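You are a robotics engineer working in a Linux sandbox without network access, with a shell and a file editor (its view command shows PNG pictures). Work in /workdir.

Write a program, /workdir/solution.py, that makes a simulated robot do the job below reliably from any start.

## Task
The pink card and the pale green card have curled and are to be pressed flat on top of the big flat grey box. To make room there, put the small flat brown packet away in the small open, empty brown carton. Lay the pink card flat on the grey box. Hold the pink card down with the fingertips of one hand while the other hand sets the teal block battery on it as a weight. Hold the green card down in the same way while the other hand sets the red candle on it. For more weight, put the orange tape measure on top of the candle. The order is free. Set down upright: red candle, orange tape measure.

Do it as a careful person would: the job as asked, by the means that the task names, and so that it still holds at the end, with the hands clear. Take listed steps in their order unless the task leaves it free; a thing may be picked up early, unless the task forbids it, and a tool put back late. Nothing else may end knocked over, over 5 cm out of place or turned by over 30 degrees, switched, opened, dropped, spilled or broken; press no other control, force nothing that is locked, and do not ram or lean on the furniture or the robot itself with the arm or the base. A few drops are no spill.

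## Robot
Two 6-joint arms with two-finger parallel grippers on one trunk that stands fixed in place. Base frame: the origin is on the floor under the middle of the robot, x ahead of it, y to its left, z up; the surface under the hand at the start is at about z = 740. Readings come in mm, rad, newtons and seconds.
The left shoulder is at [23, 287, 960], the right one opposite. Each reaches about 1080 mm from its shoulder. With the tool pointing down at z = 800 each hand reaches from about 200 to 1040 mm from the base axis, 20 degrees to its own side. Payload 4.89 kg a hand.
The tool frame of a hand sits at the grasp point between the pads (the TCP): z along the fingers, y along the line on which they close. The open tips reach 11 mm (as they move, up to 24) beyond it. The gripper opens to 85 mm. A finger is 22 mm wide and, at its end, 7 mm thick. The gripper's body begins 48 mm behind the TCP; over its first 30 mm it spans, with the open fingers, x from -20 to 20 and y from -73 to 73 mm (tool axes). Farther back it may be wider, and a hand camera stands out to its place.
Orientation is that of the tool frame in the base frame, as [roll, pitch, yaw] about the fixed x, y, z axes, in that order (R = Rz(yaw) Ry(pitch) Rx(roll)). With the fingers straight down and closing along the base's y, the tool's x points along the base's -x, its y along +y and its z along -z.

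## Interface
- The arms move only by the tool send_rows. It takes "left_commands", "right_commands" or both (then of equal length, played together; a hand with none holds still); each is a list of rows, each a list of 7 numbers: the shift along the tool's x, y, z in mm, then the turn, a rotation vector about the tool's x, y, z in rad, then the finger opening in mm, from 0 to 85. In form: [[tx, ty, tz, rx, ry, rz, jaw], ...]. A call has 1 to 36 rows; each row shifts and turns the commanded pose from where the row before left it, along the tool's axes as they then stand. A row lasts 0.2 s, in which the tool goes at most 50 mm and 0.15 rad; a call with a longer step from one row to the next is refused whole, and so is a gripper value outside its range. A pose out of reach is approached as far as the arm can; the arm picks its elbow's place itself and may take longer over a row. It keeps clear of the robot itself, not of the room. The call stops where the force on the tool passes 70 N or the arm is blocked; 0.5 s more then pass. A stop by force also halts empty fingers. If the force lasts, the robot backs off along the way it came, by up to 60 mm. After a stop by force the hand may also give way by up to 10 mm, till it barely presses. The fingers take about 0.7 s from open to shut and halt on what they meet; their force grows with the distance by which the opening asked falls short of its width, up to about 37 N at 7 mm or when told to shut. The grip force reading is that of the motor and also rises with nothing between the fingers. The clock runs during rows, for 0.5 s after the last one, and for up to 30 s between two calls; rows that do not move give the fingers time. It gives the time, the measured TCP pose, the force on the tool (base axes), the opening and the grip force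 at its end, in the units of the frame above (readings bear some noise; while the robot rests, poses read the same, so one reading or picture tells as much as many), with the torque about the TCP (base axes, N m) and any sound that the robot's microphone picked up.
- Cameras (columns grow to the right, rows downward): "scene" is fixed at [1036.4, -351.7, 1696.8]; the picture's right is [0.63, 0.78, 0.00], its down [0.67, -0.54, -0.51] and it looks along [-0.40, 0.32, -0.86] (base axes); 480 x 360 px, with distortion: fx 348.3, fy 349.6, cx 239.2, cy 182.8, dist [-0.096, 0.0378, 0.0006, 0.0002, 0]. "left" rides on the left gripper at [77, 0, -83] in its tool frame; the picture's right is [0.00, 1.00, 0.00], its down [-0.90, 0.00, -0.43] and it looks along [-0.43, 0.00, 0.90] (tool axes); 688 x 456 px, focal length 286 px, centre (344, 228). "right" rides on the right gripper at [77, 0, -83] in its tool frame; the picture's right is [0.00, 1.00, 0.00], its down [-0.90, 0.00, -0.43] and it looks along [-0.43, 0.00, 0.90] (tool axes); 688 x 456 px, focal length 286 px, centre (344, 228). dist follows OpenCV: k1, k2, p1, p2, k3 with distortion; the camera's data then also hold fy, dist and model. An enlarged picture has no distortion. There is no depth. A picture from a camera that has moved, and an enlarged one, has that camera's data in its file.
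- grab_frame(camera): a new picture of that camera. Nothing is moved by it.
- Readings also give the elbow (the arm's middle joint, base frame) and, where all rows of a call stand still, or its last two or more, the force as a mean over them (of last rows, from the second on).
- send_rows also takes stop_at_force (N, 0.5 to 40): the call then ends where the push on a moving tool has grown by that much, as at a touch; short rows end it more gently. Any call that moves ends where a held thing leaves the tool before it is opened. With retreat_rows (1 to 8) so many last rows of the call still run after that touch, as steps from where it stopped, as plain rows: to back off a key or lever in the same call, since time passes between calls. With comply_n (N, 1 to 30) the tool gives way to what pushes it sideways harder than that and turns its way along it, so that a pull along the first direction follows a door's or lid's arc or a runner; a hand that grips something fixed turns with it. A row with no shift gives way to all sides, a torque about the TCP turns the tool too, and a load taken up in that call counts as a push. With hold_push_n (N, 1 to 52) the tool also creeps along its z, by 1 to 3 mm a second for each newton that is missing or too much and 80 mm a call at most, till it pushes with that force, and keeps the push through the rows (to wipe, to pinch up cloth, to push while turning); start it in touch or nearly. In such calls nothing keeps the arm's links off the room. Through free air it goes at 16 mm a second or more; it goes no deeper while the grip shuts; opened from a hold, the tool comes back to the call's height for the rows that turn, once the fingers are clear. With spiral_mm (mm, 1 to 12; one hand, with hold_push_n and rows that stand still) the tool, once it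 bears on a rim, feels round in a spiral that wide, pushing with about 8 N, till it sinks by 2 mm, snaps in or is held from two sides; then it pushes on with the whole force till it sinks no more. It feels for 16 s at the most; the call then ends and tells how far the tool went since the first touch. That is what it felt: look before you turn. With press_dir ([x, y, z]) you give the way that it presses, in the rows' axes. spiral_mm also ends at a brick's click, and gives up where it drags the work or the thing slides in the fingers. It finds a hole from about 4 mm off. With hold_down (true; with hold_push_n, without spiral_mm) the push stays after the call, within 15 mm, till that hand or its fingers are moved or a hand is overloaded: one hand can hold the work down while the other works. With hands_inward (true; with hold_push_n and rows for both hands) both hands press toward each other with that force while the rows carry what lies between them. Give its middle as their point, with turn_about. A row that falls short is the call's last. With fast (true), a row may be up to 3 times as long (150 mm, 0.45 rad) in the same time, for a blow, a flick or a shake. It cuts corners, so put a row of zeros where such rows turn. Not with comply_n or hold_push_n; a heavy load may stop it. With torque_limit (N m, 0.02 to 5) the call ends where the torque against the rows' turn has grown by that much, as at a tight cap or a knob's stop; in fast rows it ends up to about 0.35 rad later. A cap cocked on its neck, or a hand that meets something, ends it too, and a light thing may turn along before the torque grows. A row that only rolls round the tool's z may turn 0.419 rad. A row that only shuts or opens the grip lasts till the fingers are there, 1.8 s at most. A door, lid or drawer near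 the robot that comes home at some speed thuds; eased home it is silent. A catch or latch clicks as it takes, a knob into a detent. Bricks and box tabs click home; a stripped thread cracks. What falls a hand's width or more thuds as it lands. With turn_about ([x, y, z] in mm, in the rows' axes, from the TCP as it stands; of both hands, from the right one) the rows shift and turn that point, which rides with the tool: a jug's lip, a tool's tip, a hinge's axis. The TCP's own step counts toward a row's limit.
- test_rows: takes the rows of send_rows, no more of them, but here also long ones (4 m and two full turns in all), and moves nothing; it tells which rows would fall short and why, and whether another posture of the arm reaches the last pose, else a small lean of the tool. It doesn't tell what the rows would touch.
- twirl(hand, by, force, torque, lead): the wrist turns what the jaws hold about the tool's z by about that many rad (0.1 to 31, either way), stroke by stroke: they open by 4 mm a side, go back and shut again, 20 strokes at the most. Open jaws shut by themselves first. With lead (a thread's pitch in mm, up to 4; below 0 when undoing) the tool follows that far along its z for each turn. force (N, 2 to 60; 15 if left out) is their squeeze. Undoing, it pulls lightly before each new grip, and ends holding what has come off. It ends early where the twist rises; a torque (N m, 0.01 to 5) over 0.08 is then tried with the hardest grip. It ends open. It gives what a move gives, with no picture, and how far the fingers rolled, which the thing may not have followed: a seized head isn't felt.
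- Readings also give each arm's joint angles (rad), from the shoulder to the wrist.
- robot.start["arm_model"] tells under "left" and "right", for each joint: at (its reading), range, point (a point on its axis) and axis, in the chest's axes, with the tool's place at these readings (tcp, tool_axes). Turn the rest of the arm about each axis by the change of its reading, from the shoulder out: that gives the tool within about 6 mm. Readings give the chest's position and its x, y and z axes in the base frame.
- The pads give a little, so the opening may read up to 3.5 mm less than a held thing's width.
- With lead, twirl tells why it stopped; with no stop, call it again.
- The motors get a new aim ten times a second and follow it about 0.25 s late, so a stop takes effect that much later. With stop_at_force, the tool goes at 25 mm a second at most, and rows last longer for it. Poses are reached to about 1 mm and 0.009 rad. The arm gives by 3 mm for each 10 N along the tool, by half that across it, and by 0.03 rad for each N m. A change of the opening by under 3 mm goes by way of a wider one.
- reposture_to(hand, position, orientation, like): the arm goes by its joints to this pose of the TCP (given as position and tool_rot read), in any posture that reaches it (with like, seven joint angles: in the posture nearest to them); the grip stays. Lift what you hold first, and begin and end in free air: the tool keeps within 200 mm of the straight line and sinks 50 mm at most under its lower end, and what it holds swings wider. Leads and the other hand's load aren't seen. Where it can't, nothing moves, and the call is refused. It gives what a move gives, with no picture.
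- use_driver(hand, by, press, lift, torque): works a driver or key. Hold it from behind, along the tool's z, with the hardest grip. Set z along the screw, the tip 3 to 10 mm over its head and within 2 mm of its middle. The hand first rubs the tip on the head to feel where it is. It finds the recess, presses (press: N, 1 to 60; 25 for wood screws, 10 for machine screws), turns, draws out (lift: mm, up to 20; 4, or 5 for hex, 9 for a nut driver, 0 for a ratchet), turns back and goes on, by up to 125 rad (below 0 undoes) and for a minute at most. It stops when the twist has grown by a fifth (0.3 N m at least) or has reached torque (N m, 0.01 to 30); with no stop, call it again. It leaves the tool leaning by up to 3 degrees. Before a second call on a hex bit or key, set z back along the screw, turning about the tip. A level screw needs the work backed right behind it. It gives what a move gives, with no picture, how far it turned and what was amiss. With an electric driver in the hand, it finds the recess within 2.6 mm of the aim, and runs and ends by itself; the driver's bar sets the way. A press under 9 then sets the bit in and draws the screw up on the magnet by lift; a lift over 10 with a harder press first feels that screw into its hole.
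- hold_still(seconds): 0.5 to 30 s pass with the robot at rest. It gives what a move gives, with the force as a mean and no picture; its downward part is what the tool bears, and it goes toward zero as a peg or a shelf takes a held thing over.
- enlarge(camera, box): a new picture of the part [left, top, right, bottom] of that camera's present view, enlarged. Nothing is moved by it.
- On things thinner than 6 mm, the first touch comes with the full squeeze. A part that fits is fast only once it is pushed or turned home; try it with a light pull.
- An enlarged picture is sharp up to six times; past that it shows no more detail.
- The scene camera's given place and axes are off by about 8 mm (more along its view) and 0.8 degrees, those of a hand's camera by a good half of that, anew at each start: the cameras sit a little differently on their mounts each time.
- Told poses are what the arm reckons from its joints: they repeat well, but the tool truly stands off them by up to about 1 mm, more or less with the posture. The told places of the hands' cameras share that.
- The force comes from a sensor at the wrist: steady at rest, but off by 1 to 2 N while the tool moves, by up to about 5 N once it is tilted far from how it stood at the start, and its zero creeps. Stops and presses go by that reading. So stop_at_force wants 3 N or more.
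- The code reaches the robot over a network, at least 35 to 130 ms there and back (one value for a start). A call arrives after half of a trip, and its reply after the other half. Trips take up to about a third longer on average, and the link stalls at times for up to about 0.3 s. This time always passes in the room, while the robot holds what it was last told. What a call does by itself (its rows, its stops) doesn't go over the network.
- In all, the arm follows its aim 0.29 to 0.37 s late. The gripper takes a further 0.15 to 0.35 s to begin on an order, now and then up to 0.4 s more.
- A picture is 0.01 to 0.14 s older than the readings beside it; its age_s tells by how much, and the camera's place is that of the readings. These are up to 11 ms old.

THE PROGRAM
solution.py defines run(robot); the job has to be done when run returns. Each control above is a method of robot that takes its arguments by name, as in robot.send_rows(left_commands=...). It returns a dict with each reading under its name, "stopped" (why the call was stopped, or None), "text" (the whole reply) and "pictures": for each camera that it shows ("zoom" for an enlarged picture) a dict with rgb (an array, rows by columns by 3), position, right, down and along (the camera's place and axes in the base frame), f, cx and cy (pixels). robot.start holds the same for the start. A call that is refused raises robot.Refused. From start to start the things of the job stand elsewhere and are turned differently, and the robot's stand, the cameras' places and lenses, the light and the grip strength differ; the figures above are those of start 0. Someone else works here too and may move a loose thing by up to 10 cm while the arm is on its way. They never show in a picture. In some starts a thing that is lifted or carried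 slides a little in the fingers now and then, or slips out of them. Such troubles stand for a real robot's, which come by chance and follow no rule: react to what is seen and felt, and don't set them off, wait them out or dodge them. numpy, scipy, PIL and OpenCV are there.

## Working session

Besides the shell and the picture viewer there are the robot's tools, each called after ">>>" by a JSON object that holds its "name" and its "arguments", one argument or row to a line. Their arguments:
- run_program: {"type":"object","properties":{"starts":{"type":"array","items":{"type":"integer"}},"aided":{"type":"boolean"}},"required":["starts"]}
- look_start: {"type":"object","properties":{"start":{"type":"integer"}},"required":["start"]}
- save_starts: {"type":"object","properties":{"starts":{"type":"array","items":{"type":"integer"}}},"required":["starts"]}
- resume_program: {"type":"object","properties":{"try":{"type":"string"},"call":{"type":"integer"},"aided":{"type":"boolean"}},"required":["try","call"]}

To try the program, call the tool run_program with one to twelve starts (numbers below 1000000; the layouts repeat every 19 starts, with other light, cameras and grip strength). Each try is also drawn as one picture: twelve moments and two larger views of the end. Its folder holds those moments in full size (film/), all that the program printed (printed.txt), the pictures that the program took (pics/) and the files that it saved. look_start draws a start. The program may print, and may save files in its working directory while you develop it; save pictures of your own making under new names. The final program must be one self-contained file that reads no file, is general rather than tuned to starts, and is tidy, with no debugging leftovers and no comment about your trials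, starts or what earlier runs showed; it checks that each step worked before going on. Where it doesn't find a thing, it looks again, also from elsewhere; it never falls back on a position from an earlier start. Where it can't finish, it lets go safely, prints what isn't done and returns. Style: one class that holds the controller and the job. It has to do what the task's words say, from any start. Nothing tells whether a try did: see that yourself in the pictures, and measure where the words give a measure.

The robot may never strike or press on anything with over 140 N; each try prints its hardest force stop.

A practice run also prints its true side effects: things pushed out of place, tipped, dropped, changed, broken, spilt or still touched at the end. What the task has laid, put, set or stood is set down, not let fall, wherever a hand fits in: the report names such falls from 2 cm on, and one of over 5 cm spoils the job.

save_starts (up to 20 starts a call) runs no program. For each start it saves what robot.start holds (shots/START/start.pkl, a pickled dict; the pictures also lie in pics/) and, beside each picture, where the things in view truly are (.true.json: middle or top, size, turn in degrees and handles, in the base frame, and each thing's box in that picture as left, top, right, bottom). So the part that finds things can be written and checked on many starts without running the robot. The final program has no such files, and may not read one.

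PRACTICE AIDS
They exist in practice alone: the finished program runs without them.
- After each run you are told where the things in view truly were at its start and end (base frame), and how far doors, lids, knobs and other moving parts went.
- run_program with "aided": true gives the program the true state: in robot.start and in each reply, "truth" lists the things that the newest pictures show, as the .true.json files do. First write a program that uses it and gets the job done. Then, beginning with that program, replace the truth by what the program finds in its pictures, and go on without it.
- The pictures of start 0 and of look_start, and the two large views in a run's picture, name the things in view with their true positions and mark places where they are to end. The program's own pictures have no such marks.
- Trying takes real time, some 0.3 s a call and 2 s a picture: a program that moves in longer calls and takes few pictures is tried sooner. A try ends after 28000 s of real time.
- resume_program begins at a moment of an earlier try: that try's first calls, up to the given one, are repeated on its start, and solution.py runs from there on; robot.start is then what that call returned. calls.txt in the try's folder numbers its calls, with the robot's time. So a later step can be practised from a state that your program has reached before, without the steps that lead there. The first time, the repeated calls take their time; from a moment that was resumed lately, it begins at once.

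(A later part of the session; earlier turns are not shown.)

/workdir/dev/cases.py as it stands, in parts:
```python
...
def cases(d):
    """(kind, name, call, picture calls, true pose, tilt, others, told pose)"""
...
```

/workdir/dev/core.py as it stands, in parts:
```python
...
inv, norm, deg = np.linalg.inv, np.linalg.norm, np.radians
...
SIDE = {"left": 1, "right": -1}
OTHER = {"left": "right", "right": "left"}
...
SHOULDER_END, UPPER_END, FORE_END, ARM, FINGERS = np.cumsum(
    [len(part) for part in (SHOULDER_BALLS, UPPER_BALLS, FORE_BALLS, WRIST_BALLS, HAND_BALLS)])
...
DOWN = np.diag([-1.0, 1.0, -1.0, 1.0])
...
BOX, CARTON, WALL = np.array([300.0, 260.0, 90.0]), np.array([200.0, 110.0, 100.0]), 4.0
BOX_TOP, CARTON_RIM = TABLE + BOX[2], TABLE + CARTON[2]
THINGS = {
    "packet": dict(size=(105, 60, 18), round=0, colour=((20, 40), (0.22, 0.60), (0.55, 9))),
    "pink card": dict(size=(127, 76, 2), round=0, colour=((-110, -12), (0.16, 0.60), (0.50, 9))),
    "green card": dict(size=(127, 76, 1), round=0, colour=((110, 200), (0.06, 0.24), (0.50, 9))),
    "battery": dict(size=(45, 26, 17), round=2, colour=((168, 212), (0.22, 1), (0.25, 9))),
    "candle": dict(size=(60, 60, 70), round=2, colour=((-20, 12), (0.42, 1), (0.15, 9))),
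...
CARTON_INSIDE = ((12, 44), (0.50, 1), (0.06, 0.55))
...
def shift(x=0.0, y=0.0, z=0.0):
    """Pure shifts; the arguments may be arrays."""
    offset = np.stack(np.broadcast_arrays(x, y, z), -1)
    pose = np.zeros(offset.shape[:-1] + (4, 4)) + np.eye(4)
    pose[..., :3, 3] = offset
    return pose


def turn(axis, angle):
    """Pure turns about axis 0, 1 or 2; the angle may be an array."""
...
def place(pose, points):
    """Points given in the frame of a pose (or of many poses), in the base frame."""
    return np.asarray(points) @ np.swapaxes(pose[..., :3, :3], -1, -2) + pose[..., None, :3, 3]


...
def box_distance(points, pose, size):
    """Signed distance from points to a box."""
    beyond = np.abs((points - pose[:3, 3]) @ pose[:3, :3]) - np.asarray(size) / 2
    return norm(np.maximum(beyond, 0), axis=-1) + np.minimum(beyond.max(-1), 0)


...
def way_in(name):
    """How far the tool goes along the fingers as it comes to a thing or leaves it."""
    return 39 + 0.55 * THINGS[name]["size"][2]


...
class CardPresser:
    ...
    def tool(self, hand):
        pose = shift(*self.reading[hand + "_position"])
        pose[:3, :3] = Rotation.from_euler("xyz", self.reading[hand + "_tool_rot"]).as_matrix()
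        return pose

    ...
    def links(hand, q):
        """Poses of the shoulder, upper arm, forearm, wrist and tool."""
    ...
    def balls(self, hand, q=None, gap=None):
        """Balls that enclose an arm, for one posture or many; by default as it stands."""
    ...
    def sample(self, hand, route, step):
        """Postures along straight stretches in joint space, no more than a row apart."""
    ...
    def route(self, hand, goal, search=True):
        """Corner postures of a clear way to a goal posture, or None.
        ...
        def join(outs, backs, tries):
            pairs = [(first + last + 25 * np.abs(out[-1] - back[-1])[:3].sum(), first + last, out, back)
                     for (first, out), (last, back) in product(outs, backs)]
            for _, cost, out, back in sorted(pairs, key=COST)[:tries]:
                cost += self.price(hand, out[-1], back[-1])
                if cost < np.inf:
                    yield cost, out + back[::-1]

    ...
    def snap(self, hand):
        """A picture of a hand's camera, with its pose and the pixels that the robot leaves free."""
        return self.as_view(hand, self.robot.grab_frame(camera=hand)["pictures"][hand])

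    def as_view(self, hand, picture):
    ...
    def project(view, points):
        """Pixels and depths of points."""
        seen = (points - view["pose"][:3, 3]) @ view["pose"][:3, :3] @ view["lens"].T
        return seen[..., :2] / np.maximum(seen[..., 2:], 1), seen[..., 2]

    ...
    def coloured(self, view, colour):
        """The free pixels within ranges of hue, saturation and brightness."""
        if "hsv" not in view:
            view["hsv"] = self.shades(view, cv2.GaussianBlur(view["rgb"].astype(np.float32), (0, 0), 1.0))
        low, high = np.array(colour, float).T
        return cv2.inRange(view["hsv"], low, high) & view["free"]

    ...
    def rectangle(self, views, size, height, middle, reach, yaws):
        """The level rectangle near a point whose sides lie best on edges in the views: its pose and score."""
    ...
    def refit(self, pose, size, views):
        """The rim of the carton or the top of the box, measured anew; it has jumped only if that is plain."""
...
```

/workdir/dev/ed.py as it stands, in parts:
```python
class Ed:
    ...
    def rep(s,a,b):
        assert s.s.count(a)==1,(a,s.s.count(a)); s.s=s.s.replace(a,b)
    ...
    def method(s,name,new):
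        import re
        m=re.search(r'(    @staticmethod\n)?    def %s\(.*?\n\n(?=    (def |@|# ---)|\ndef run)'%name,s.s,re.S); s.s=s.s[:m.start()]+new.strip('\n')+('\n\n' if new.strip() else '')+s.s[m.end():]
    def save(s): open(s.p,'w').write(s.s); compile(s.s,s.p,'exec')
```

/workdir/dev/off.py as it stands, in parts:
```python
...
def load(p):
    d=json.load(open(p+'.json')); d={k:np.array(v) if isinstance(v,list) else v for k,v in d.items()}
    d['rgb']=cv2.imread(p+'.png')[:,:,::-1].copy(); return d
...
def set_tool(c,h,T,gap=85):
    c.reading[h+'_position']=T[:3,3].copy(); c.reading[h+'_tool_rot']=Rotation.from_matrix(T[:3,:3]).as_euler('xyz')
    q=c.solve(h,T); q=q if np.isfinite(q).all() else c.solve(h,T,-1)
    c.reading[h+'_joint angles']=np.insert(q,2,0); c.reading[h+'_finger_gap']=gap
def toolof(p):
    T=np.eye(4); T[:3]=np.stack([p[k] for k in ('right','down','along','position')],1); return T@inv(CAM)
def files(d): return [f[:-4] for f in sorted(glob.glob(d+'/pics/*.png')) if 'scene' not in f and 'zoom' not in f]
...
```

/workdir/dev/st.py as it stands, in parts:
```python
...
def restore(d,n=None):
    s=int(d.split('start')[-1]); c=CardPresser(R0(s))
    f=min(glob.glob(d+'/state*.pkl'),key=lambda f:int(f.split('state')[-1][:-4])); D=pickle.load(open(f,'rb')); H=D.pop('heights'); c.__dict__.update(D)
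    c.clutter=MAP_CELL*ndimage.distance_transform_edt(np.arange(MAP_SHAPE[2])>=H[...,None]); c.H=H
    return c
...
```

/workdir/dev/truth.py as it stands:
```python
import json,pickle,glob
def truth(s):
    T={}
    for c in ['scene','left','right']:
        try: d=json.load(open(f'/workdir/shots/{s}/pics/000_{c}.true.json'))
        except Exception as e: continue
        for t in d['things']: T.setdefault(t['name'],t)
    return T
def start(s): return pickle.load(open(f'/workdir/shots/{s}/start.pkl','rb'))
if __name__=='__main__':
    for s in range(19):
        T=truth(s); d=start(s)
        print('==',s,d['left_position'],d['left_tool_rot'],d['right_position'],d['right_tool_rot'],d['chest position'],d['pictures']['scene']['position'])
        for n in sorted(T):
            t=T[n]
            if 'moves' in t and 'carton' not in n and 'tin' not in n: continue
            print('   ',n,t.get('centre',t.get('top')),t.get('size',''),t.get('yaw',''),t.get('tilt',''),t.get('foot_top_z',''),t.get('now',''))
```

View /tmp/a45.png

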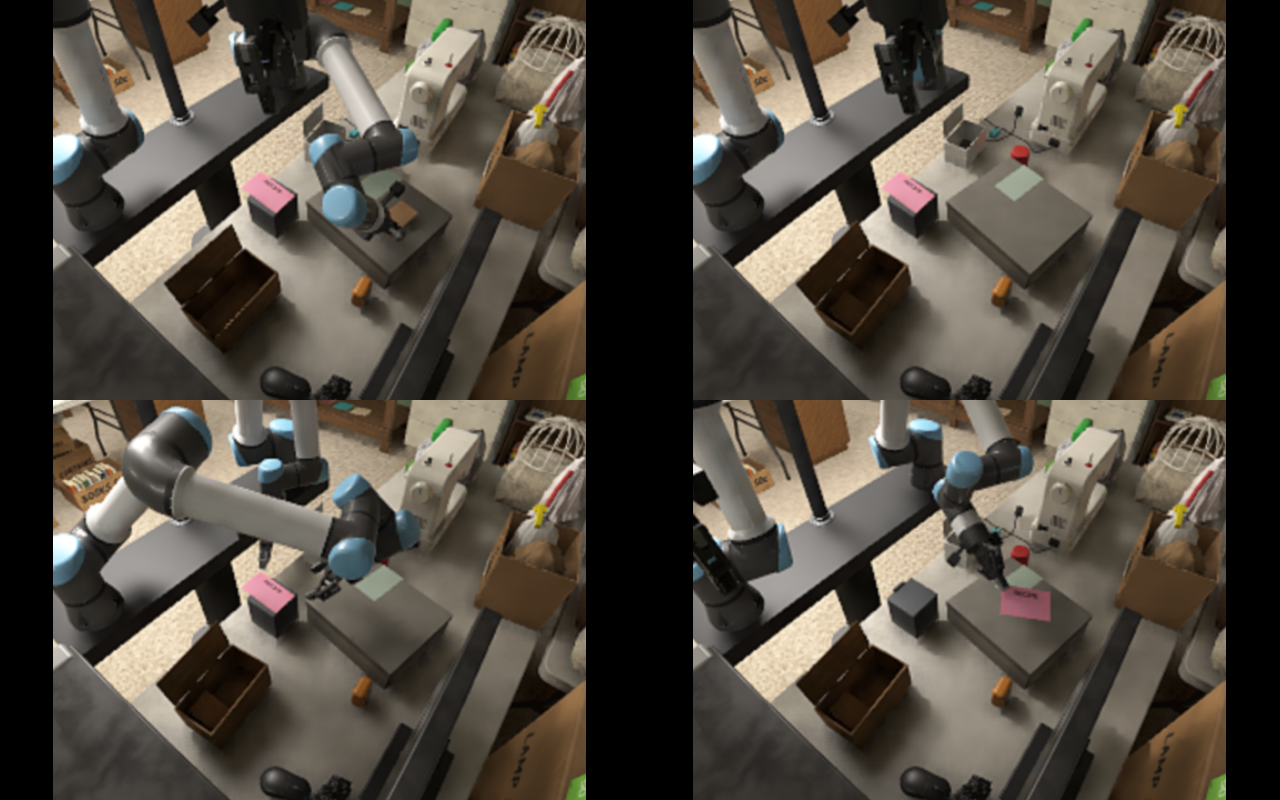

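```bash
cd /workdir/dev; cat st.py; grep -n '^4[6-9] \|^ *4[6-9]' ../runs/010_start45/calls.txt | cut -c1-400; python3 -c "
import pickle,numpy as np
np.set_printoptions(precision=2,suppress=True)
s=pickle.load(open('../runs/010_start45/state33.pkl','rb'))
for p,z in s['walls']: print((s['carton']@p)[:3,3],(s['carton']@p)[:3,2],z)
"; cat ../runs/010_start45/pics/048_left.json | head -c 1500; ls ../runs/010_start45/pics | grep -c true
```

```text
from off import *
def restore(d,n=None):
    s=int(d.split('start')[-1]); c=CardPresser(R0(s))
    f=min(glob.glob(d+'/state*.pkl'),key=lambda f:int(f.split('state')[-1][:-4])); D=pickle.load(open(f,'rb')); H=D.pop('heights'); c.__dict__.update(D)
    c.clutter=MAP_CELL*ndimage.distance_transform_edt(np.arange(MAP_SHAPE[2])>=H[...,None]); c.H=H
    return c
def why(c,hand,pose,gap,things=None,touch=False):
    out=[]
    for f in (1,-1):
        q=c.solve(hand,pose,f)
        if not np.isfinite(q).all(): out.append('unreach'); continue
        low,high=c.limits[hand].T
        b=c.balls(hand,q,gap); m=b[7:-PADS if touch else None]; cl,kn=c.room(m,things)
        size=np.clip(m[:,3],4,45); t1=(size/8-cl)/(6+size/3); t2=(np.minimum(.75*size-4.5,10)-kn)/(.6+size/4)
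        out.append('q%s slack %.2f risk %.2f clutter#%d %.0f@%s known#%d %.0f@%s'%(q,np.minimum(q-low,high-q).min(),c.risk(hand,q[None],gap,things,touch=touch)[0],t1.argmax()+7-ARM,cl[t1.argmax()],m[t1.argmax()].round(),t2.argmax()+7-ARM,kn[t2.argmax()],m[t2.argmax()].round()))
    return out
def explain(c,hand,ways,gap,things,top=3,touch=False):
    for f in (1,-1):
        q=c.solve(hand,ways,f); low,high=c.limits[hand].T
        ok=np.flatnonzero(np.isfinite(q).all((0,2))&(np.minimum(q-low,high-q).min((0,2))>0.05))
        if not len(ok): print(hand,f,'none in reach'); continue
        r=np.array([c.risk(hand,s[ok],gap,things,touch=touch) for s in q])
        for j in np.argsort(r.max(0))[:top]:
            i=ok[j]; k=r[:,j].argmax(); z=ways[k,i][:3,2]
            print(hand,f,i,'t%.0f y%.0f'%(np.degrees(np.arccos(min(1,-z[2]))),np.degrees(np.arctan2(z[1],z[0]))),'cu' if ways[k,i][2,0]>0 else '  ','step',k,why(c,hand,ways[k,i],gap,things,touch)[f<0])
def drawmap(c,f):
    im=cv2.applyColorMap(np.clip(c.H.astype(int)*5,0,255).astype(np.uint8),cv2.COLORMAP_TURBO); im=cv2.resize(im,None,fx=4,fy=4,interpolation=cv2.INTER_NEAREST)
    for p,z in c.solids(c.at):
        P=place(p,np.array(list(product((-.5,.5),repeat=3)))*z)[:,:2]; P=((P-MAP_ORIGIN[:2])/2+2)[:,::-1]
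        cv2.polylines(im,[cv2.convexHull(P.astype(np.int32))],True,(255,255,255),1)
    cv2.imwrite(f,im[::-1,::-1])
46:46 70.6 s send_rows
47:47 72.9 s send_rows
48:48 73.0 s grab_frame
49:49 78.9 s send_rows
[ 509. -364.  790.] [0. 0. 1.] (np.float64(200.0), 4.0, np.float64(100.0))
[ 498.44 -364.    887.58] [-0.22  0.    0.98] (np.float64(200.0), 8, np.float64(97.4687959708989))
[ 562. -462.  790.] [0. 0. 1.] (np.float64(110.0), 4.0, np.float64(100.0))
[ 615. -364.  790.] [0. 0. 1.] (np.float64(200.0), 4.0, np.float64(100.0))
[ 562. -266.  790.] [0. 0. 1.] (np.float64(110.0), 4.0, np.float64(100.0))
{"position": [648.6, -346.3, 1018.2], "right": [0.0023, -0.9112, 0.4119], "down": [-0.7807, 0.2558, 0.5702], "along": [-0.6249, -0.3229, -0.7108], "f": 285.5, "cx": 344.0, "cy": 228.0, "age_s": 0.041}0
```

```bash
cd /workdir/dev; cat off.py | head -40; cat > r45.py <<'E'
from st import *
c=restore('../runs/010_start45')
def setq(h,q):
    q=np.array(q); p=c.links(h,q)[-1]
    c.reading[h+'_joint angles']=np.insert(q,2,0); c.reading[h+'_position']=p[:3,3]; c.reading[h+'_tool_rot']=Rotation.from_matrix(p[:3,:3]).as_euler('xyz')
setq('left',[0.705,1.045,0.639,1.81,1.115,-2.4]); setq('right',[0.108,0.185,1.014,1.365,1.517,-0.323])
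del c.at['packet']
way=c.route('left',np.array([-0.44,-0.173,1.419,1.246,1.571,-2.04]),False)
print(way)
q=c.sample('left',way,40.)
flap=c.carton@c.walls[1][0],c.walls[1][1]
for k in q[:10]:
    b=c.balls('left',k,85.); d=box_distance(b[:,:3],*flap)-b[:,3]
    print(c.links('left',k)[-1][:3,3].round(), d.min().round(), d.argmin()-ARM, b[d.argmin()].round())
E
python3 r45.py
```

```text
import sys,time,glob,json,pickle; sys.path[:0]=['/workdir','/workdir/dev']
import numpy as np,cv2
import core as S
from core import *
from truth import truth,start
np.set_printoptions(precision=2,suppress=True,linewidth=200)
NAMES={'packet':'flat packet','pink card':'index card','green card':'green index card','battery':'teal nine volt battery','candle':'red pillar candle','tape measure':'orange tape measure'}
def load(p):
    d=json.load(open(p+'.json')); d={k:np.array(v) if isinstance(v,list) else v for k,v in d.items()}
    d['rgb']=cv2.imread(p+'.png')[:,:,::-1].copy(); return d
class R0:
    def __init__(s,n): s.start=start(n%19)
CAM=np.eye(4); CAM[:3]=np.array([[0,1,0],[-.9026,0,-.4306],[-.4306,0,.9026],[77.6,.4,-83]]).T
def set_tool(c,h,T,gap=85):
    c.reading[h+'_position']=T[:3,3].copy(); c.reading[h+'_tool_rot']=Rotation.from_matrix(T[:3,:3]).as_euler('xyz')
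    q=c.solve(h,T); q=q if np.isfinite(q).all() else c.solve(h,T,-1)
    c.reading[h+'_joint angles']=np.insert(q,2,0); c.reading[h+'_finger_gap']=gap
def toolof(p):
    T=np.eye(4); T[:3]=np.stack([p[k] for k in ('right','down','along','position')],1); return T@inv(CAM)
def files(d): return [f[:-4] for f in sorted(glob.glob(d+'/pics/*.png')) if 'scene' not in f and 'zoom' not in f]
def survey_views(c,d,first=2):
    F=files(d)[first:first+20]; V=[]
    for a in range(0,20,2):
        P={f.split('_')[-1]:load(f) for f in F[a:a+2]}
        for h,p in P.items(): set_tool(c,h,toolof(p))
        V+=[c.as_view(h,p) for h,p in P.items()]
    return V
def true_poses(s):
    T=truth(s%19); out={}
    for n,m in NAMES.items():
        t=T[m]; out[n]=shift(*t['centre'])@turn(2,deg(t['yaw']+(90 if n=='tape measure' else 0)))
    out['pink card']=out['pink card']@turn(1,deg(7)); out['green card'][2,3]=830.5; out['battery'][2,3]=748.5
    t=T['box of napkin rings']; out['box']=shift(*t['centre'][:2],830)@turn(2,deg(t['yaw']))
    p=out['pink card'][:3,3]; out['carton']=shift(p[0]+125,p[1]-260,840)@turn(2,np.pi/2)
    return out
def err(P,Q,sym=180):
    a=np.degrees(np.arctan2(P[1,0],P[0,0])-np.arctan2(Q[1,0],Q[0,0]))
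    return '%s %.0f'%((P[:3,3]-Q[:3,3]).round(0).astype(int).tolist(),(a+90)%180-90)
def report(c,s):
    T=true_poses(s); A=dict(c.at,box=c.box,carton=c.carton)
[array([ 0.7 ,  1.04,  0.64,  1.81,  1.11, -2.4 ]), array([ 0.61,  0.39,  1.57,  2.04,  1.11, -2.51]), array([-0.44, -0.17,  1.42,  1.25,  1.57, -2.04])]
[ 577. -336.  926.] 62.0 24 [ 567. -296.  903.    4.]
[ 566. -309.  946.] 55.0 24 [ 555. -269.  923.    4.]
[ 550. -279.  964.] 50.0 24 [ 540. -239.  940.    4.]
[ 530. -248.  977.] 61.0 30 [ 525. -293.  992.    4.]
[ 508. -217.  987.] 62.0 30 [ 502. -262. 1001.    4.]
[ 483. -187.  993.] 72.0 33 [ 491. -232. 1005.    4.]
[ 458. -157.  996.] 93.0 33 [ 465. -203. 1008.    4.]
[ 464. -130. 1005.] 117.0 33 [ 474. -175. 1016.    4.]
[ 487. -101. 1019.] 146.0 33 [ 500. -146. 1029.    4.]
[ 509.  -71. 1033.] 179.0 30 [ 511. -117. 1044.    4.]
```

View /workdir/runs/010_start45/pics/048_left.png

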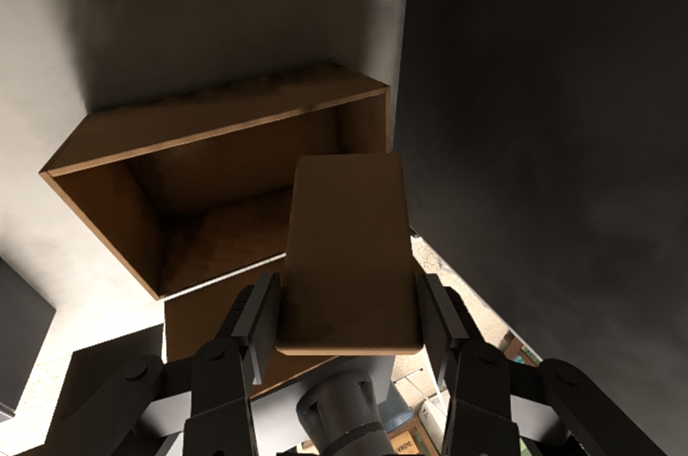

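```bash
cd /workdir/dev; cat > r45b.py <<'E'
from st import *
d='../runs/010_start45'
c=restore(d)
for f in files(d)[22:34]:
    p=load(f); h=f.split('_')[-1]; set_tool(c,h,toolof(p)); set_tool(c,OTHER[h],shift(400,-SIDE[h]*600,1300)@DOWN)
    v=c.as_view(h,p)
    near,fits=c.rectangle([v],CARTON-WALL,840,c.carton[:3,3],8,np.pi/2+deg(np.arange(-3,4)))
    far,best=c.rectangle([v],CARTON-WALL,840,c.carton[:3,3],110,np.pi/2+deg(np.arange(-30,31,2)))
    yw=lambda P:round(np.degrees(np.arctan2(P[1,0],P[0,0])))
    print(f[-12:],toolof(p)[:3,3].round(),near[:2,3].round(),yw(near),round(fits,2),far[:2,3].round(),yw(far),round(best,2))
E
python3 r45b.py; ls ../runs/010_start45/pics | grep png | sed -n 26,34p
```

```text
ics/035_left [ 623.  209. 1300.] [ 560. -364.] 90 0.92 [ 560. -364.] 90 0.92
cs/036_right [ 623. -211. 1300.] [ 564. -362.] 90 0.55 [ 668. -382.] 90 0.7
ics/039_left [744. -24. 891.] [ 677. -492.] 87 0.0 [ 644. -670.] 60 0.0
cs/040_right [ 623. -211. 1299.] [ 564. -362.] 89 0.55 [ 668. -382.] 90 0.71
ics/048_left [ 554. -372.  961.] [ 566. -364.] 93 0.73 [ 538. -361.] 96 0.81
ics/055_left [ 578. -335.  926.] [ 566. -360.] 90 0.77 [ 540. -362.] 94 0.86
cs/059_right [ 480.  -77. 1002.] [ 554. -364.] 93 0.33 [ 533. -318.] 94 0.53
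cs/062_right [545. -40. 909.] [ 556. -366.] 93 0.42 [ 525. -272.] 70 0.65
cs/067_right [ 444. -116. 1009.] [ 677. -492.] 87 0.0 [ 514. -265.] 116 0.16
cs/078_right [696. -76. 988.] [ 677. -492.] 87 0.0 [ 650. -302.] 82 0.29
cs/087_right [726. -33. 979.] [ 562. -356.] 88 0.13 [ 651. -302.] 60 0.38
ics/091_left [422. 366. 816.] [ 677. -492.] 87 0.0 [ 644. -670.] 60 0.0
039_left.png
040_right.png
048_left.png
055_left.png
059_right.png
062_right.png
067_right.png
078_right.png
087_right.png
```

```bash
cd /workdir/dev; cat > c1.py <<'E'
from st import *
import re
yw=lambda P:round(np.degrees(np.arctan2(P[1,0],P[0,0])))
for d in sorted(glob.glob('../runs/00[68]_*')+glob.glob('../runs/010_*')):
    if not glob.glob(d+'/state*.pkl'): continue
    c=restore(d); out=[]
    for f in files(d)[22:44]:
        p=load(f); h=f.split('_')[-1]; T=toolof(p)
        if norm(T[:2,3]-c.carton[:2,3])>130 or T[2,3]>1050: continue
        set_tool(c,h,T,60); set_tool(c,OTHER[h],shift(400,-SIDE[h]*600,1300)@DOWN)
        v=c.as_view(h,p); y=np.arctan2(c.carton[1,0],c.carton[0,0])
        near,fits=c.rectangle([v],CARTON-WALL,840,c.carton[:3,3],8,y+deg(np.arange(-3,4)))
        far,best=c.rectangle([v],CARTON-WALL,840,c.carton[:3,3],110,y+deg(np.arange(-30,31,2)))
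        out.append('%s %s y%d %.2f | %s y%d %.2f'%(f.split('/')[-1],(near-c.carton)[:2,3].round().astype(int),yw(near)-yw(c.carton),fits,(far-c.carton)[:2,3].round().astype(int),yw(far)-yw(c.carton),best) if norm((far-near)[:2,3])>6 else 'ok %.2f'%fits)
    print(d[8:],' ;; '.join(out),flush=True)
E
python3 c1.py
```

```text
006_start1 ok 0.79 ;; ok 0.89
006_start11 ok 0.79 ;; ok 0.90
006_start13 ok 0.81 ;; ok 0.81 ;; ok 0.92
006_start2 ok 0.82 ;; ok 0.82 ;; ok 0.92
006_start3 ok 0.78 ;; ok 0.78 ;; ok 0.89
006_start4 048_right [-4  2] y0 0.71 | [-54   2] y0 0.79 ;; ok 0.85
006_start5 ok 0.78 ;; ok 0.90
006_start8 ok 0.89 ;; ok 0.90
008_start23 049_right [ 4 -4] y0 0.71 | [-52   4] y0 0.80 ;; 051_right [0 4] y0 0.71 | [-52   4] y0 0.80 ;; ok 0.87
008_start25 ok 0.75 ;; ok 0.92
008_start26 ok 0.84 ;; ok 0.91
008_start27 ok 0.91 ;; ok 0.93 ;; 082_right [-4 -4] y0 0.46 | [88 66] y22 0.50 ;; 096_right [-4 -4] y0 0.45 | [88 66] y22 0.49
008_start29 ok 0.83 ;; ok 0.91
008_start30 
008_start31 ok 0.78 ;; ok 0.90
008_start33 ok 0.89 ;; ok 0.89 ;; ok 0.95
008_start34 ok 0.80 ;; ok 0.91
008_start35 048_right [-2 -4] y-3 0.74 | [-46   2] y0 0.82 ;; ok 0.86
008_start36 ok 0.80 ;; ok 0.92
008_start37 ok 0.80 ;; ok 0.81 ;; ok 0.91
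010_start38 049_right [-4 -2] y0 0.75 | [-52  -2] y0 0.81 ;; ok 0.83
010_start39 048_right [-4  2] y0 0.71 | [-54   2] y0 0.80 ;; ok 0.84
010_start40 ok 0.79 ;; ok 0.91
010_start41 ok 0.79 ;; ok 0.91
010_start43 ok 0.80 ;; ok 0.91
010_start45 048_left [4 0] y3 0.73 | [-24   3] y6 0.81 ;; 055_left [4 4] y0 0.78 | [-22   2] y4 0.86
010_start46 ok 0.91 ;; ok 0.93
010_start47 048_right [-4 -4] y0 0.77 | [-50   2] y0 0.81 ;; 050_right [-4 -4] y0 0.77 | [-52   2] y2 0.81 ;; ok 0.87
010_start49 ok 0.79 ;; ok 0.79 ;; ok 0.90
010_start51 ok 0.80 ;; ok 0.92
010_start52 ok 0.90 ;; ok 0.90 ;; ok 0.93
010_start54 049_right [-4 -4] y0 0.74 | [-50   4] y0 0.80 ;; 051_right [-4 -4] y0 0.73 | [-50   4] y0 0.80 ;; ok 0.87
```

```bash
cd /workdir/dev; cat > c2.py <<'E'
from st import *
yw=lambda P:round(np.degrees(np.arctan2(P[1,0],P[0,0])))
tiles=[]; cases=[]
def hull(c,v,pose,size):
    m=np.zeros(v['free'].shape,np.uint8)
    px=c.project(v,place(pose,np.array(list(product((-.5,.5),repeat=3)))*size))[0]
    return cv2.fillConvexPoly(m,cv2.convexHull(px.astype(np.int32)),1)
for d in sorted(glob.glob('../runs/00[68]_*')+glob.glob('../runs/010_*')):
    if not glob.glob(d+'/state*.pkl'): continue
    c=restore(d); out=[]
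    for f in files(d)[22:34]:
        p=load(f); h=f.split('_')[-1]; T=toolof(p)
        if norm(T[:2,3]-c.carton[:2,3])>130 or T[2,3]>1050: continue
        set_tool(c,h,T,60); set_tool(c,OTHER[h],shift(400,-SIDE[h]*600,1300)@DOWN)
        v=c.as_view(h,p); cases.append((d,f))
        b=c.coloured(v,((5,44),(0.42,1),(0.02,9)))
        im=v['rgb'].copy(); im[b>0]=(im[b>0]*0.5+(0,100,0)).astype(np.uint8)
        for pose,size in c.walls:
            m=hull(c,v,c.carton@pose,size); cv2.drawContours(im,cv2.findContours(m,cv2.RETR_EXTERNAL,cv2.CHAIN_APPROX_NONE)[0],-1,(255,0,0),1)
        cv2.putText(im,d[8:],(5,25),0,0.9,(255,255,0),2)
        tiles.append(cv2.resize(im,(344,228))); break
tiles+=[np.zeros_like(tiles[0])]*(-len(tiles)%5)
cv2.imwrite('/tmp/c2.png',np.vstack([np.hstack(tiles[i:i+5]) for i in range(0,len(tiles),5)])[:,:,::-1])
E
python3 c2.py
```

```text
(no output)
```

View /tmp/c2.png

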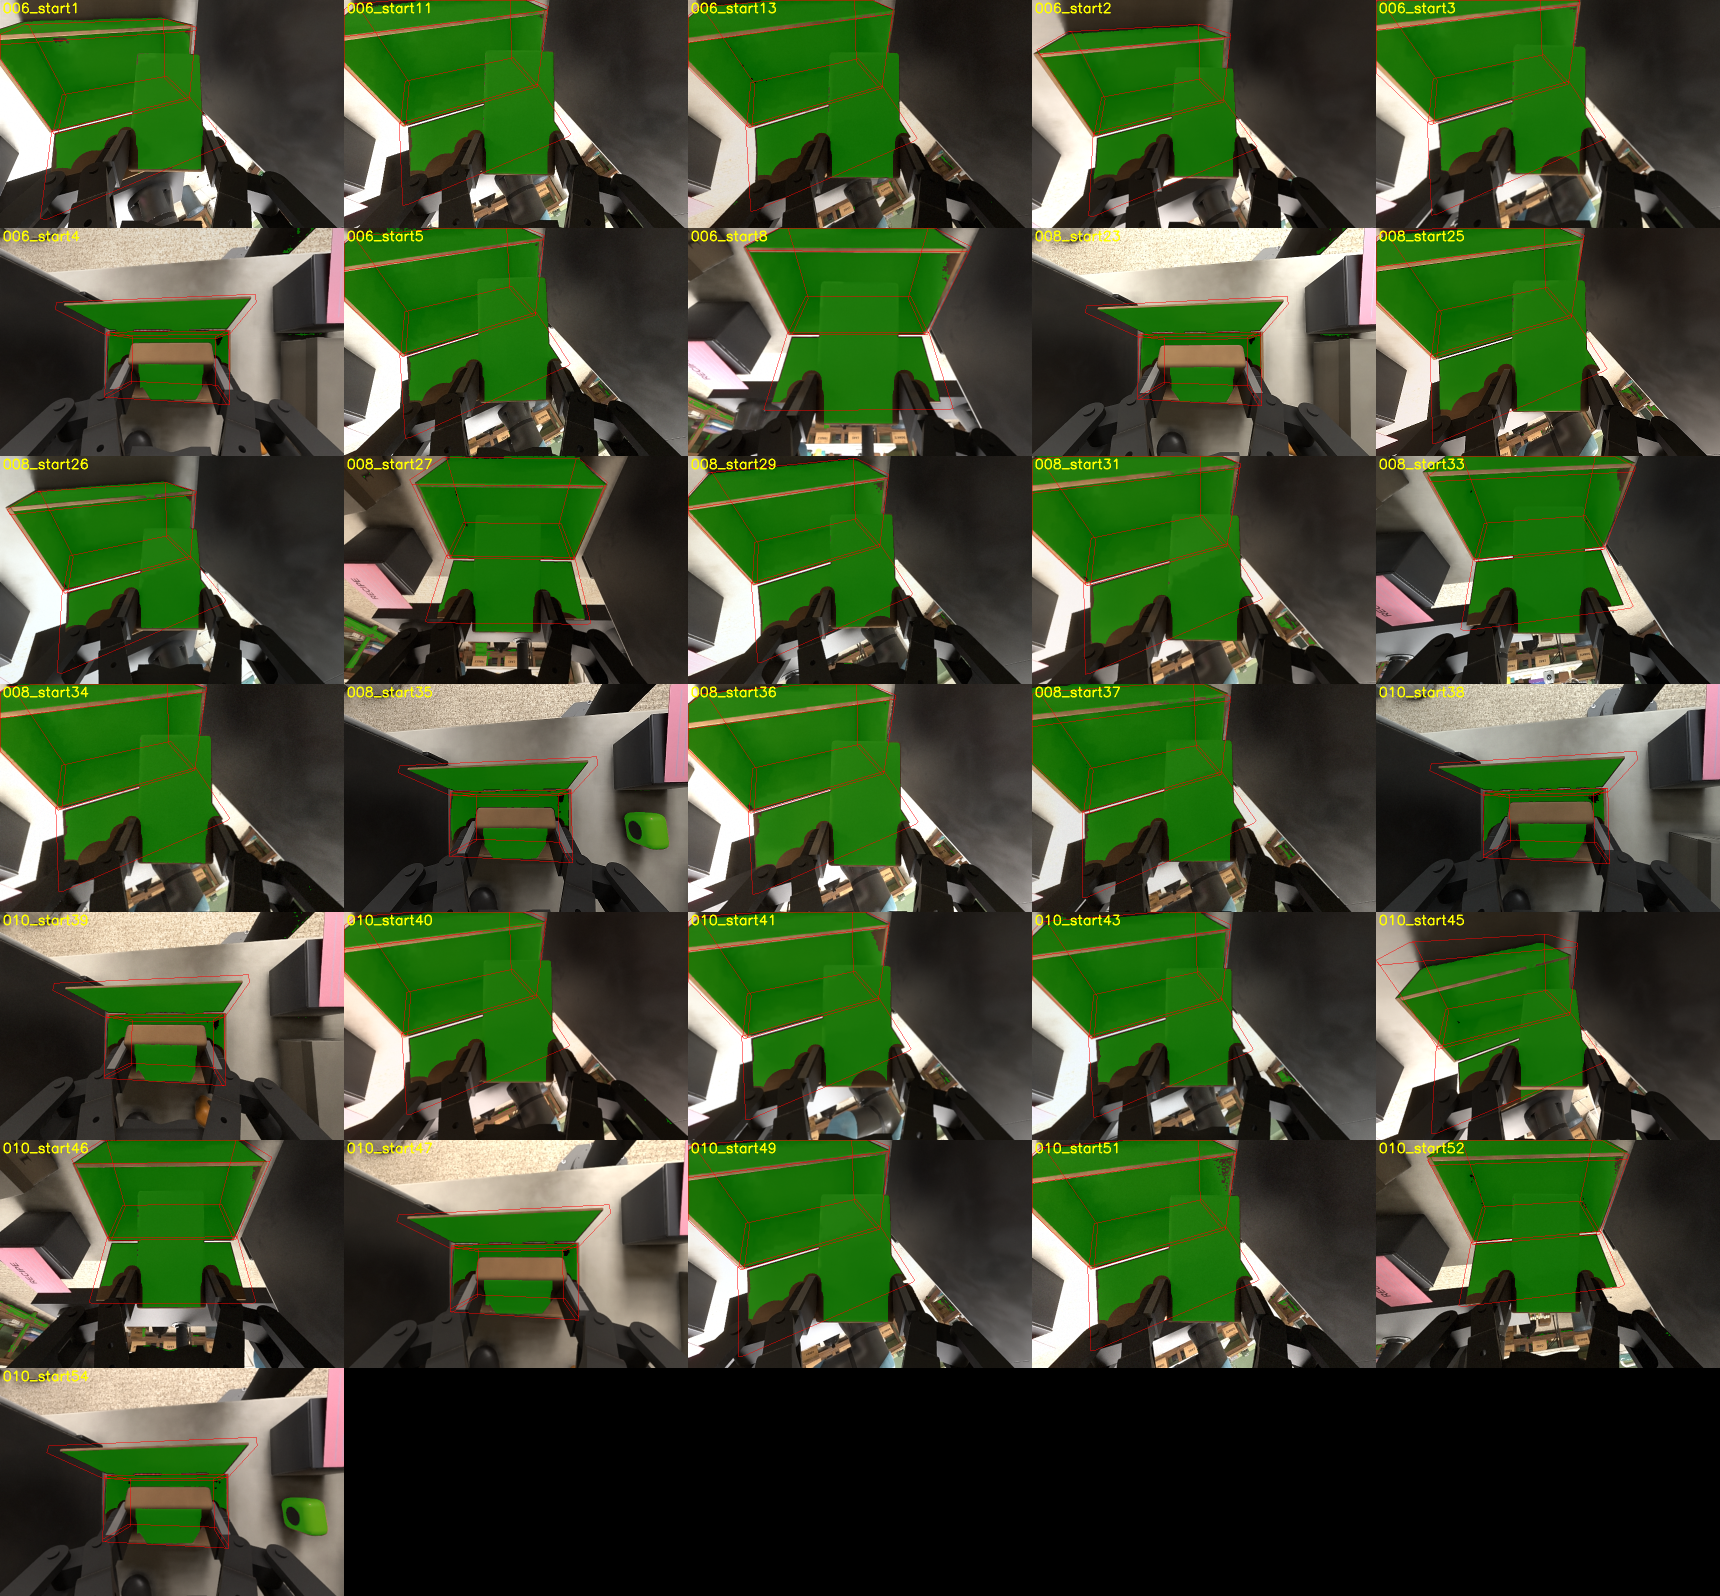

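```bash
cd /workdir/dev; cp core.py core_v3.py; cat ed.py; cat > /tmp/e1.py <<'E'
import sys; sys.path.insert(0,'/workdir/dev')
from ed import Ed
e=Ed()
e.rep('''CARTON_INSIDE = ((12, 44), (0.50, 1), (0.06, 0.55))
''','''CARDBOARD, CARTON_INSIDE = ((5, 44), (0.38, 1), (0.02, 9)), ((12, 44), (0.50, 1), (0.06, 0.55))
''')
e.method('refit','''    def silhouette(self, view, solids):
        """The pixels that some boxes cover."""
        mask, cube = np.zeros_like(view["free"]), np.array(list(product((-0.5, 0.5), repeat=3)))
        for pose, size in solids:
            cv2.fillConvexPoly(mask, cv2.convexHull(self.project(view, place(pose, cube * size))[0].astype(np.int32)), 1)
        return mask > 0

    def track_carton(self, view):
        """Slides the carton's shape over the brown in a view till it covers it best, then fits the rim."""
        def cover(pose):
            parts = [(shift(z=-CARTON[2] / 2), CARTON), *self.walls]
            return brown[self.silhouette(view, [(pose @ part, size) for part, size in parts])].sum()

        brown = self.coloured(view, CARDBOARD) - 0.5 * view["free"]
        for name, pose in self.loads().items():
            brown[self.silhouette(view, [(pose, THINGS[name]["size"])])] = 0
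        pose = self.carton
        for step in (30, 30, 20, 20, 10, 10, 10, 5, 5):
            pose = max((pose @ shift(x, y) @ turn(2, yaw / 200) for x, y, yaw in product((0, -step, step), repeat=3)), key=cover)
        yaws = np.arctan2(pose[1, 0], pose[0, 0]) + deg(np.arange(-6, 7))
        rim, score = self.rectangle([view], CARTON - WALL, CARTON_RIM, pose[:3, 3], 12, yaws)
        self.carton = rim if score > 0.55 else pose

    def track_box(self, views):
        """Measures the top of the box anew; it has jumped only if that is plain."""
        yaw, middle = np.arctan2(self.box[1, 0], self.box[0, 0]), self.box[:3, 3]
        near, fits = self.rectangle(views, BOX, BOX_TOP, middle, 8, yaw + deg(np.arange(-3, 4)))
        far, best = self.rectangle(views, BOX, BOX_TOP, middle, 110, yaw + deg(np.arange(-30, 31, 2)))
        if max(fits, best) > 0.55:
            self.box = far if best > fits + 0.12 else near
''')
e.rep('''            self.carton = self.refit(self.carton, CARTON - WALL, [self.snap(hand)])
''','''            self.track_carton(self.snap(hand))
''')
e.rep('''            self.box = self.refit(self.box, BOX, seen)
''','''            self.track_box(seen)
''')
e.rep('''        loads = {load[0]: self.tool(hand) @ inv(load[1]) for hand, load in self.held.items() if load}
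        solids = self.solids({other: where for other, where in {**self.at, **loads}.items() if other != name})
''','''        solids = self.solids({other: where for other, where in {**self.at, **self.loads()}.items() if other != name})
''')
e.rep('''    def load_balls(self''','''    def loads(self):
        """Poses of the things in the hands."""
        return {load[0]: self.tool(hand) @ inv(load[1]) for hand, load in self.held.items() if load}

    def load_balls(self''')
e.save()
E
python3 /tmp/e1.py
sed -i "s/^_wrap('refit'.*/_wrap('track_carton', lambda c, a, r: _fmt(c.carton), True)\n_wrap('track_box', lambda c, a, r: _fmt(c.box), True)/" tail.py
cat > c3.py <<'E'
from st import *
yw=lambda P:round(np.degrees(np.arctan2(P[1,0],P[0,0])))
rng=np.random.default_rng(0)
for d in sorted(glob.glob('../runs/00[68]_*')+glob.glob('../runs/010_*')):
    if not glob.glob(d+'/state*.pkl'): continue
    c=restore(d); out=[]; C=c.carton.copy(); F=[]
    for f in files(d)[22:34]:
        T=toolof(load(f))
        if norm(T[:2,3]-C[:2,3])<130 and T[2,3]<1050: F.append(f)
    for f in F[:3]:
        p=load(f); h=f.split('_')[-1]; T=toolof(p); last=f==F[:3][-1]
        set_tool(c,h,T,85 if last else 60); set_tool(c,OTHER[h],shift(400,-SIDE[h]*600,1300)@DOWN)
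        c.held={'left':None,'right':None}
        if not last:
            # grasp from the first look at the packet
            g=[x for x in files(d)[22:30] if x.endswith(h) and norm(toolof(load(x))[:2,3]-c.at['packet'][:2,3])<110 and toolof(load(x))[2,3]<950]
            if g: c.held[h]=('packet',inv(c.at['packet'])@toolof(load(g[-1]))@shift(z=way_in('packet')))
        v=c.as_view(h,p); c.carton=C; t=time.time(); c.track_carton(v); t=time.time()-t; R=c.carton
        bad=[]
        for k in range(6):
            a=rng.uniform(0,6.3); r=rng.uniform(20,100); c.carton=shift(r*np.cos(a),r*np.sin(a))@R@turn(2,rng.uniform(-.3,.3)); c.track_carton(v)
            if norm((c.carton-R)[:2,3])>6 or abs(yw(c.carton)-yw(R))>3: bad.append('%s y%d'%((c.carton-R)[:2,3].round().astype(int),yw(c.carton)-yw(R)))
        out.append('%s y%d %s'%((R-C)[:2,3].round().astype(int),yw(R)-yw(C),bad or ''))
    print(d[8:],' ;; '.join(out),'%.2f'%t,flush=True)
E
python3 c3.py
```

```text
class Ed:
    def __init__(s,p='/workdir/dev/core.py'): s.p=p; s.s=open(p).read()
    def rep(s,a,b):
        assert s.s.count(a)==1,(a,s.s.count(a)); s.s=s.s.replace(a,b)
    def between(s,a,b,new):
        assert s.s.count(a)==1,(a,s.s.count(a)); i=s.s.index(a); j=s.s.index(b,i+1); s.s=s.s[:i]+new+s.s[j:]
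    def method(s,name,new):
        import re
        m=re.search(r'(    @staticmethod\n)?    def %s\(.*?\n\n(?=    (def |@|# ---)|\ndef run)'%name,s.s,re.S); s.s=s.s[:m.start()]+new.strip('\n')+('\n\n' if new.strip() else '')+s.s[m.end():]
    def save(s): open(s.p,'w').write(s.s); compile(s.s,s.p,'exec')
006_start1 [ 3 -2] y0 ['[82  8] y-57'] ;; [3 6] y-2  0.10
006_start11 [-4  2] y1 ['[ 94 -14] y-47'] ;; [-3  2] y0  0.12
006_start13 [-2 -5] y0  ;; [-2 -5] y0 ['[96 -6] y-57'] ;; [-2  0] y0  0.13
006_start2 [-3  6] y0  ;; [-3  6] y0  ;; [-2  8] y0  0.12
006_start3 [ 0 -5] y1  ;; [-2 -5] y0 ['[99 -3] y-51'] ;; [ 1 -1] y-2  0.13
006_start4 [-4 -1] y-1 ['[7 0] y1', '[7 1] y1', '[7 1] y1', '[7 0] y1', '[ 7 -3] y1', '[6 0] y1'] ;; [-9  4] y0  0.10
006_start5 [-2 -3] y0  ;; [-2  4] y0  0.12
006_start8 [-1  4] y0  ;; [-2  0] y0  0.12
008_start23 [3 0] y0  ;; [ 3 -4] y0 ['[-3  8] y0', '[-3  8] y0'] ;; [-7  6] y0  0.11
008_start25 [-2 -2] y0  ;; [-7  2] y0  0.11
008_start26 [2 3] y0  ;; [2 6] y0  0.12
008_start27 [-2 -3] y0  ;; [ 1 -4] y0  ;; [-18 -13] y0  0.10
008_start29 [-2 -2] y0  ;; [0 4] y0  0.11
008_start30  0.11
008_start31 [ 3 -2] y2 ['[87 -2] y-56'] ;; [2 2] y-1  0.11
008_start33 [3 4] y0  ;; [3 4] y1  ;; [3 4] y0  0.11
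008_start34 [ 0 -3] y0  ;; [0 4] y0  0.11
008_start35 [-1 -1] y-2 ['[1 1] y5', '[ 0 -3] y-5'] ;; [-7  3] y0 ['[ 8 -6] y0'] 0.10
008_start36 [0 4] y0  ;; [0 6] y0  0.11
008_start37 [3 4] y0 ['[71 -5] y-47'] ;; [3 4] y0  ;; [3 5] y0  0.13
010_start38 [-3 -1] y0  ;; [-7 -4] y0  0.11
010_start39 [-3  2] y0 ['[ 0 -8] y-3'] ;; [-7  4] y0  0.12
010_start40 [-4 -2] y0  ;; [-3  4] y0  0.13
010_start41 [ 0 -5] y1  ;; [ 2 -1] y-1  0.15
010_start43 [-4  2] y0  ;; [-3  4] y0  0.12
010_start45 [-21   2] y9  ;; [-23   3] y4  0.13
010_start46 [-3  2] y1  ;; [-3  4] y0  0.12
010_start47 [-5 -4] y0 ['[227 -97] y-9'] ;; [-5 -4] y0 ['[1 7] y0', '[1 7] y0'] ;; [-9  4] y0  0.13
010_start49 [-2 -5] y0 ['[ 1 -2] y4', '[100  -4] y-45'] ;; [-1 -7] y4 ['[-2  1] y-4', '[-1  1] y-4', '[-2  0] y-4'] 0.14
010_start51 [-2 -3] y0  ;; [-2  2] y0  0.14
010_start52 [ 4 -4] y0  ;; [ 4 -2] y-1  ;; [3 2] y0  0.13
010_start54 [-3  2] y1 ['[-1 -6] y-1', '[-1 -6] y-1', '[-1 -6] y-1'] ;; [-3  2] y0 ['[-1 -6] y0', '[-2 -7] y0'] ;; [-7  4] y0  0.11
```

```bash
cd /workdir/dev; awk '$1>=111 && $1<=112' ../runs/010_start46/texts.txt | cut -c1-1500; awk '$1==118' ../runs/010_start49/texts.txt | cut -c1-1300;  awk '$1==180' ../runs/010_start43/texts.txt | cut -c1-1300
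```

```text
111 send_rows {} time: 200.6 left_position: [813.9, 778.8, 838.4] left_tool_rot: [-3.133, -0.916, 1.038] left_force: [-1.3, 0.4, -2.3] left_moment: [0.01, -0.17, -0.09] left_finger_gap: 59.3 left_finger_force: 40.8 left_joint angles: [-0.482, 0.953, 0.0, 1.468, 3.253, 2.012, -2.779] left_elbow: [370.0, 574.0, 1206.1] right_position: [622.0, 310.9, 874.6] right_tool_rot: [3.142, 0.524, -3.04] right_force: [1.0, -0.6, -1.3] right_moment: [0.07, 0.05, 0.05] right_finger_gap: 0.0 right_finger_force: 33.1 right_joint angles: [0.86, 1.051, 0.0, 0.845, 2.293, 1.922, 0.688] right_elbow: [294.8, -136.0, 1171.1] left joints allow a turn about the tool's z of: [0.175, -5.76] chest position: [0.1, 0.0, 960.0] chest axes: [[1.0, 0.0, -0.0001], [0.0, 1.0, 0.0], [0.0001, 0.0, 1.0]]
112 send_rows {} time: 207.2 left_position: [814.1, 778.9, 838.2] left_tool_rot: [-3.129, -0.92, 1.037] left_force: [-1.4, 0.4, -2.4] left_moment: [0.01, -0.17, -0.08] left_finger_gap: 59.3 left_finger_force: 40.2 left_joint angles: [-0.48, 0.955, 0.0, 1.466, 3.255, 2.014, -2.779] left_elbow: [371.0, 573.9, 1205.9] right_position: [736.8, 274.5, 914.5] right_tool_rot: [3.136, -0.861, 0.022] right_force: [1.6, -0.4, -1.7] right_moment: [0.04, 0.06, 0.02] right_finger_gap: 0.0 right_finger_force: 33.1 right_joint angles: [0.792, 1.159, 0.0, 0.728, 2.578, 2.133, -2.576] right_elbow: [328.1, -138.0, 1130.0] right joints allow a turn about the tool's z of: [5.585, -0.349] the right forearm leant on something, up to 38 N chest position: [0.0, 0.1, 960.0] chest axes: [[1.0, 0.0, 0.0], [0.0, 1.0, -0.0001], [0.0, 0.0001, 1.0]] stops so far: 1 stopped in row 28 (right hand): the arm was blocked; the commanded pose is now the measured one
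118 send_rows {'stop_at_force': 7} time: 231.4 left_position: [783.1, 347.5, 818.7] left_tool_rot: [3.117, -0.643, 2.101] left_force: [0.8, 1.6, -3.2] left_moment: [0.04, 0.18, 0.14] left_finger_gap: 80.0 left_finger_force: 0.1 left_joint angles: [0.084, 0.97, 0.0, 0.995, 1.58, 2.098, -0.859] left_elbow: [408.9, 384.1, 1199.9] right_position: [815.9, 119.4, 874.8] right_tool_rot: [-3.14, 0.691, -2.423] right_force: [0.3, 0.3, 0.7] right_moment: [-0.04, 0.11, -0.03] right_finger_gap: 0.0 right_finger_force: 27.2 right_joint angles: [0.426, 0.965, 0.0, 1.148, 2.784, 1.388, -0.229] right_elbow: [375.1, -269.1, 1202.0] left joints allow a turn about the tool's z of: [2.094, -3.84] the left forearm leant on something, up to 80 N chest position: [-0.1, 0.0, 960.1] chest axes: [[1.0, 0.0001, 0.0001], [-0.0001, 1.0, 0.0], [-0.0001, 0.0, 1.0]] hardest press of base, trunk or arm so far: 80 N stops so far: 1 stopped in row 16 (left hand): the arm was blocked (forearm on something outside); the commanded pose is now the measured one
180 send_rows {'stop_at_force': 7} time: 329.2 left_position: [707.6, -123.4, 874.3] left_tool_rot: [-3.141, 0.518, 2.396] left_force: [-0.1, -2.1, -0.4] left_moment: [0.27, 0.02, 0.07] left_finger_gap: 0.0 left_finger_force: 21.3 left_joint angles: [0.504, 0.792, 0.0, 1.382, 2.681, 1.452, -0.209] left_elbow: [321.8, 268.1, 1258.1] right_position: [785.1, -285.4, 798.3] right_tool_rot: [3.138, -0.255, -3.007] right_force: [-1.2, -1.0, 1.5] right_moment: [0.16, -0.04, 0.07] right_finger_gap: 84.7 right_finger_force: 0.1 right_joint angles: [0.01, 0.906, 0.0, 1.098, 1.751, 1.599, -0.12] right_elbow: [394.1, -409.8, 1222.0] right joints allow a turn about the tool's z of: [3.142, -2.793] chest position: [-0.2, 0.0, 960.1] chest axes: [[1.0, 0.0, 0.0001], [0.0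, 1.0, 0.0], [-0.0001, 0.0, 1.0]] stopped in row 16 (right hand): the force on the tool changed by as much as was asked; the commanded pose now lies on the row's line, as far along as the tool got
```

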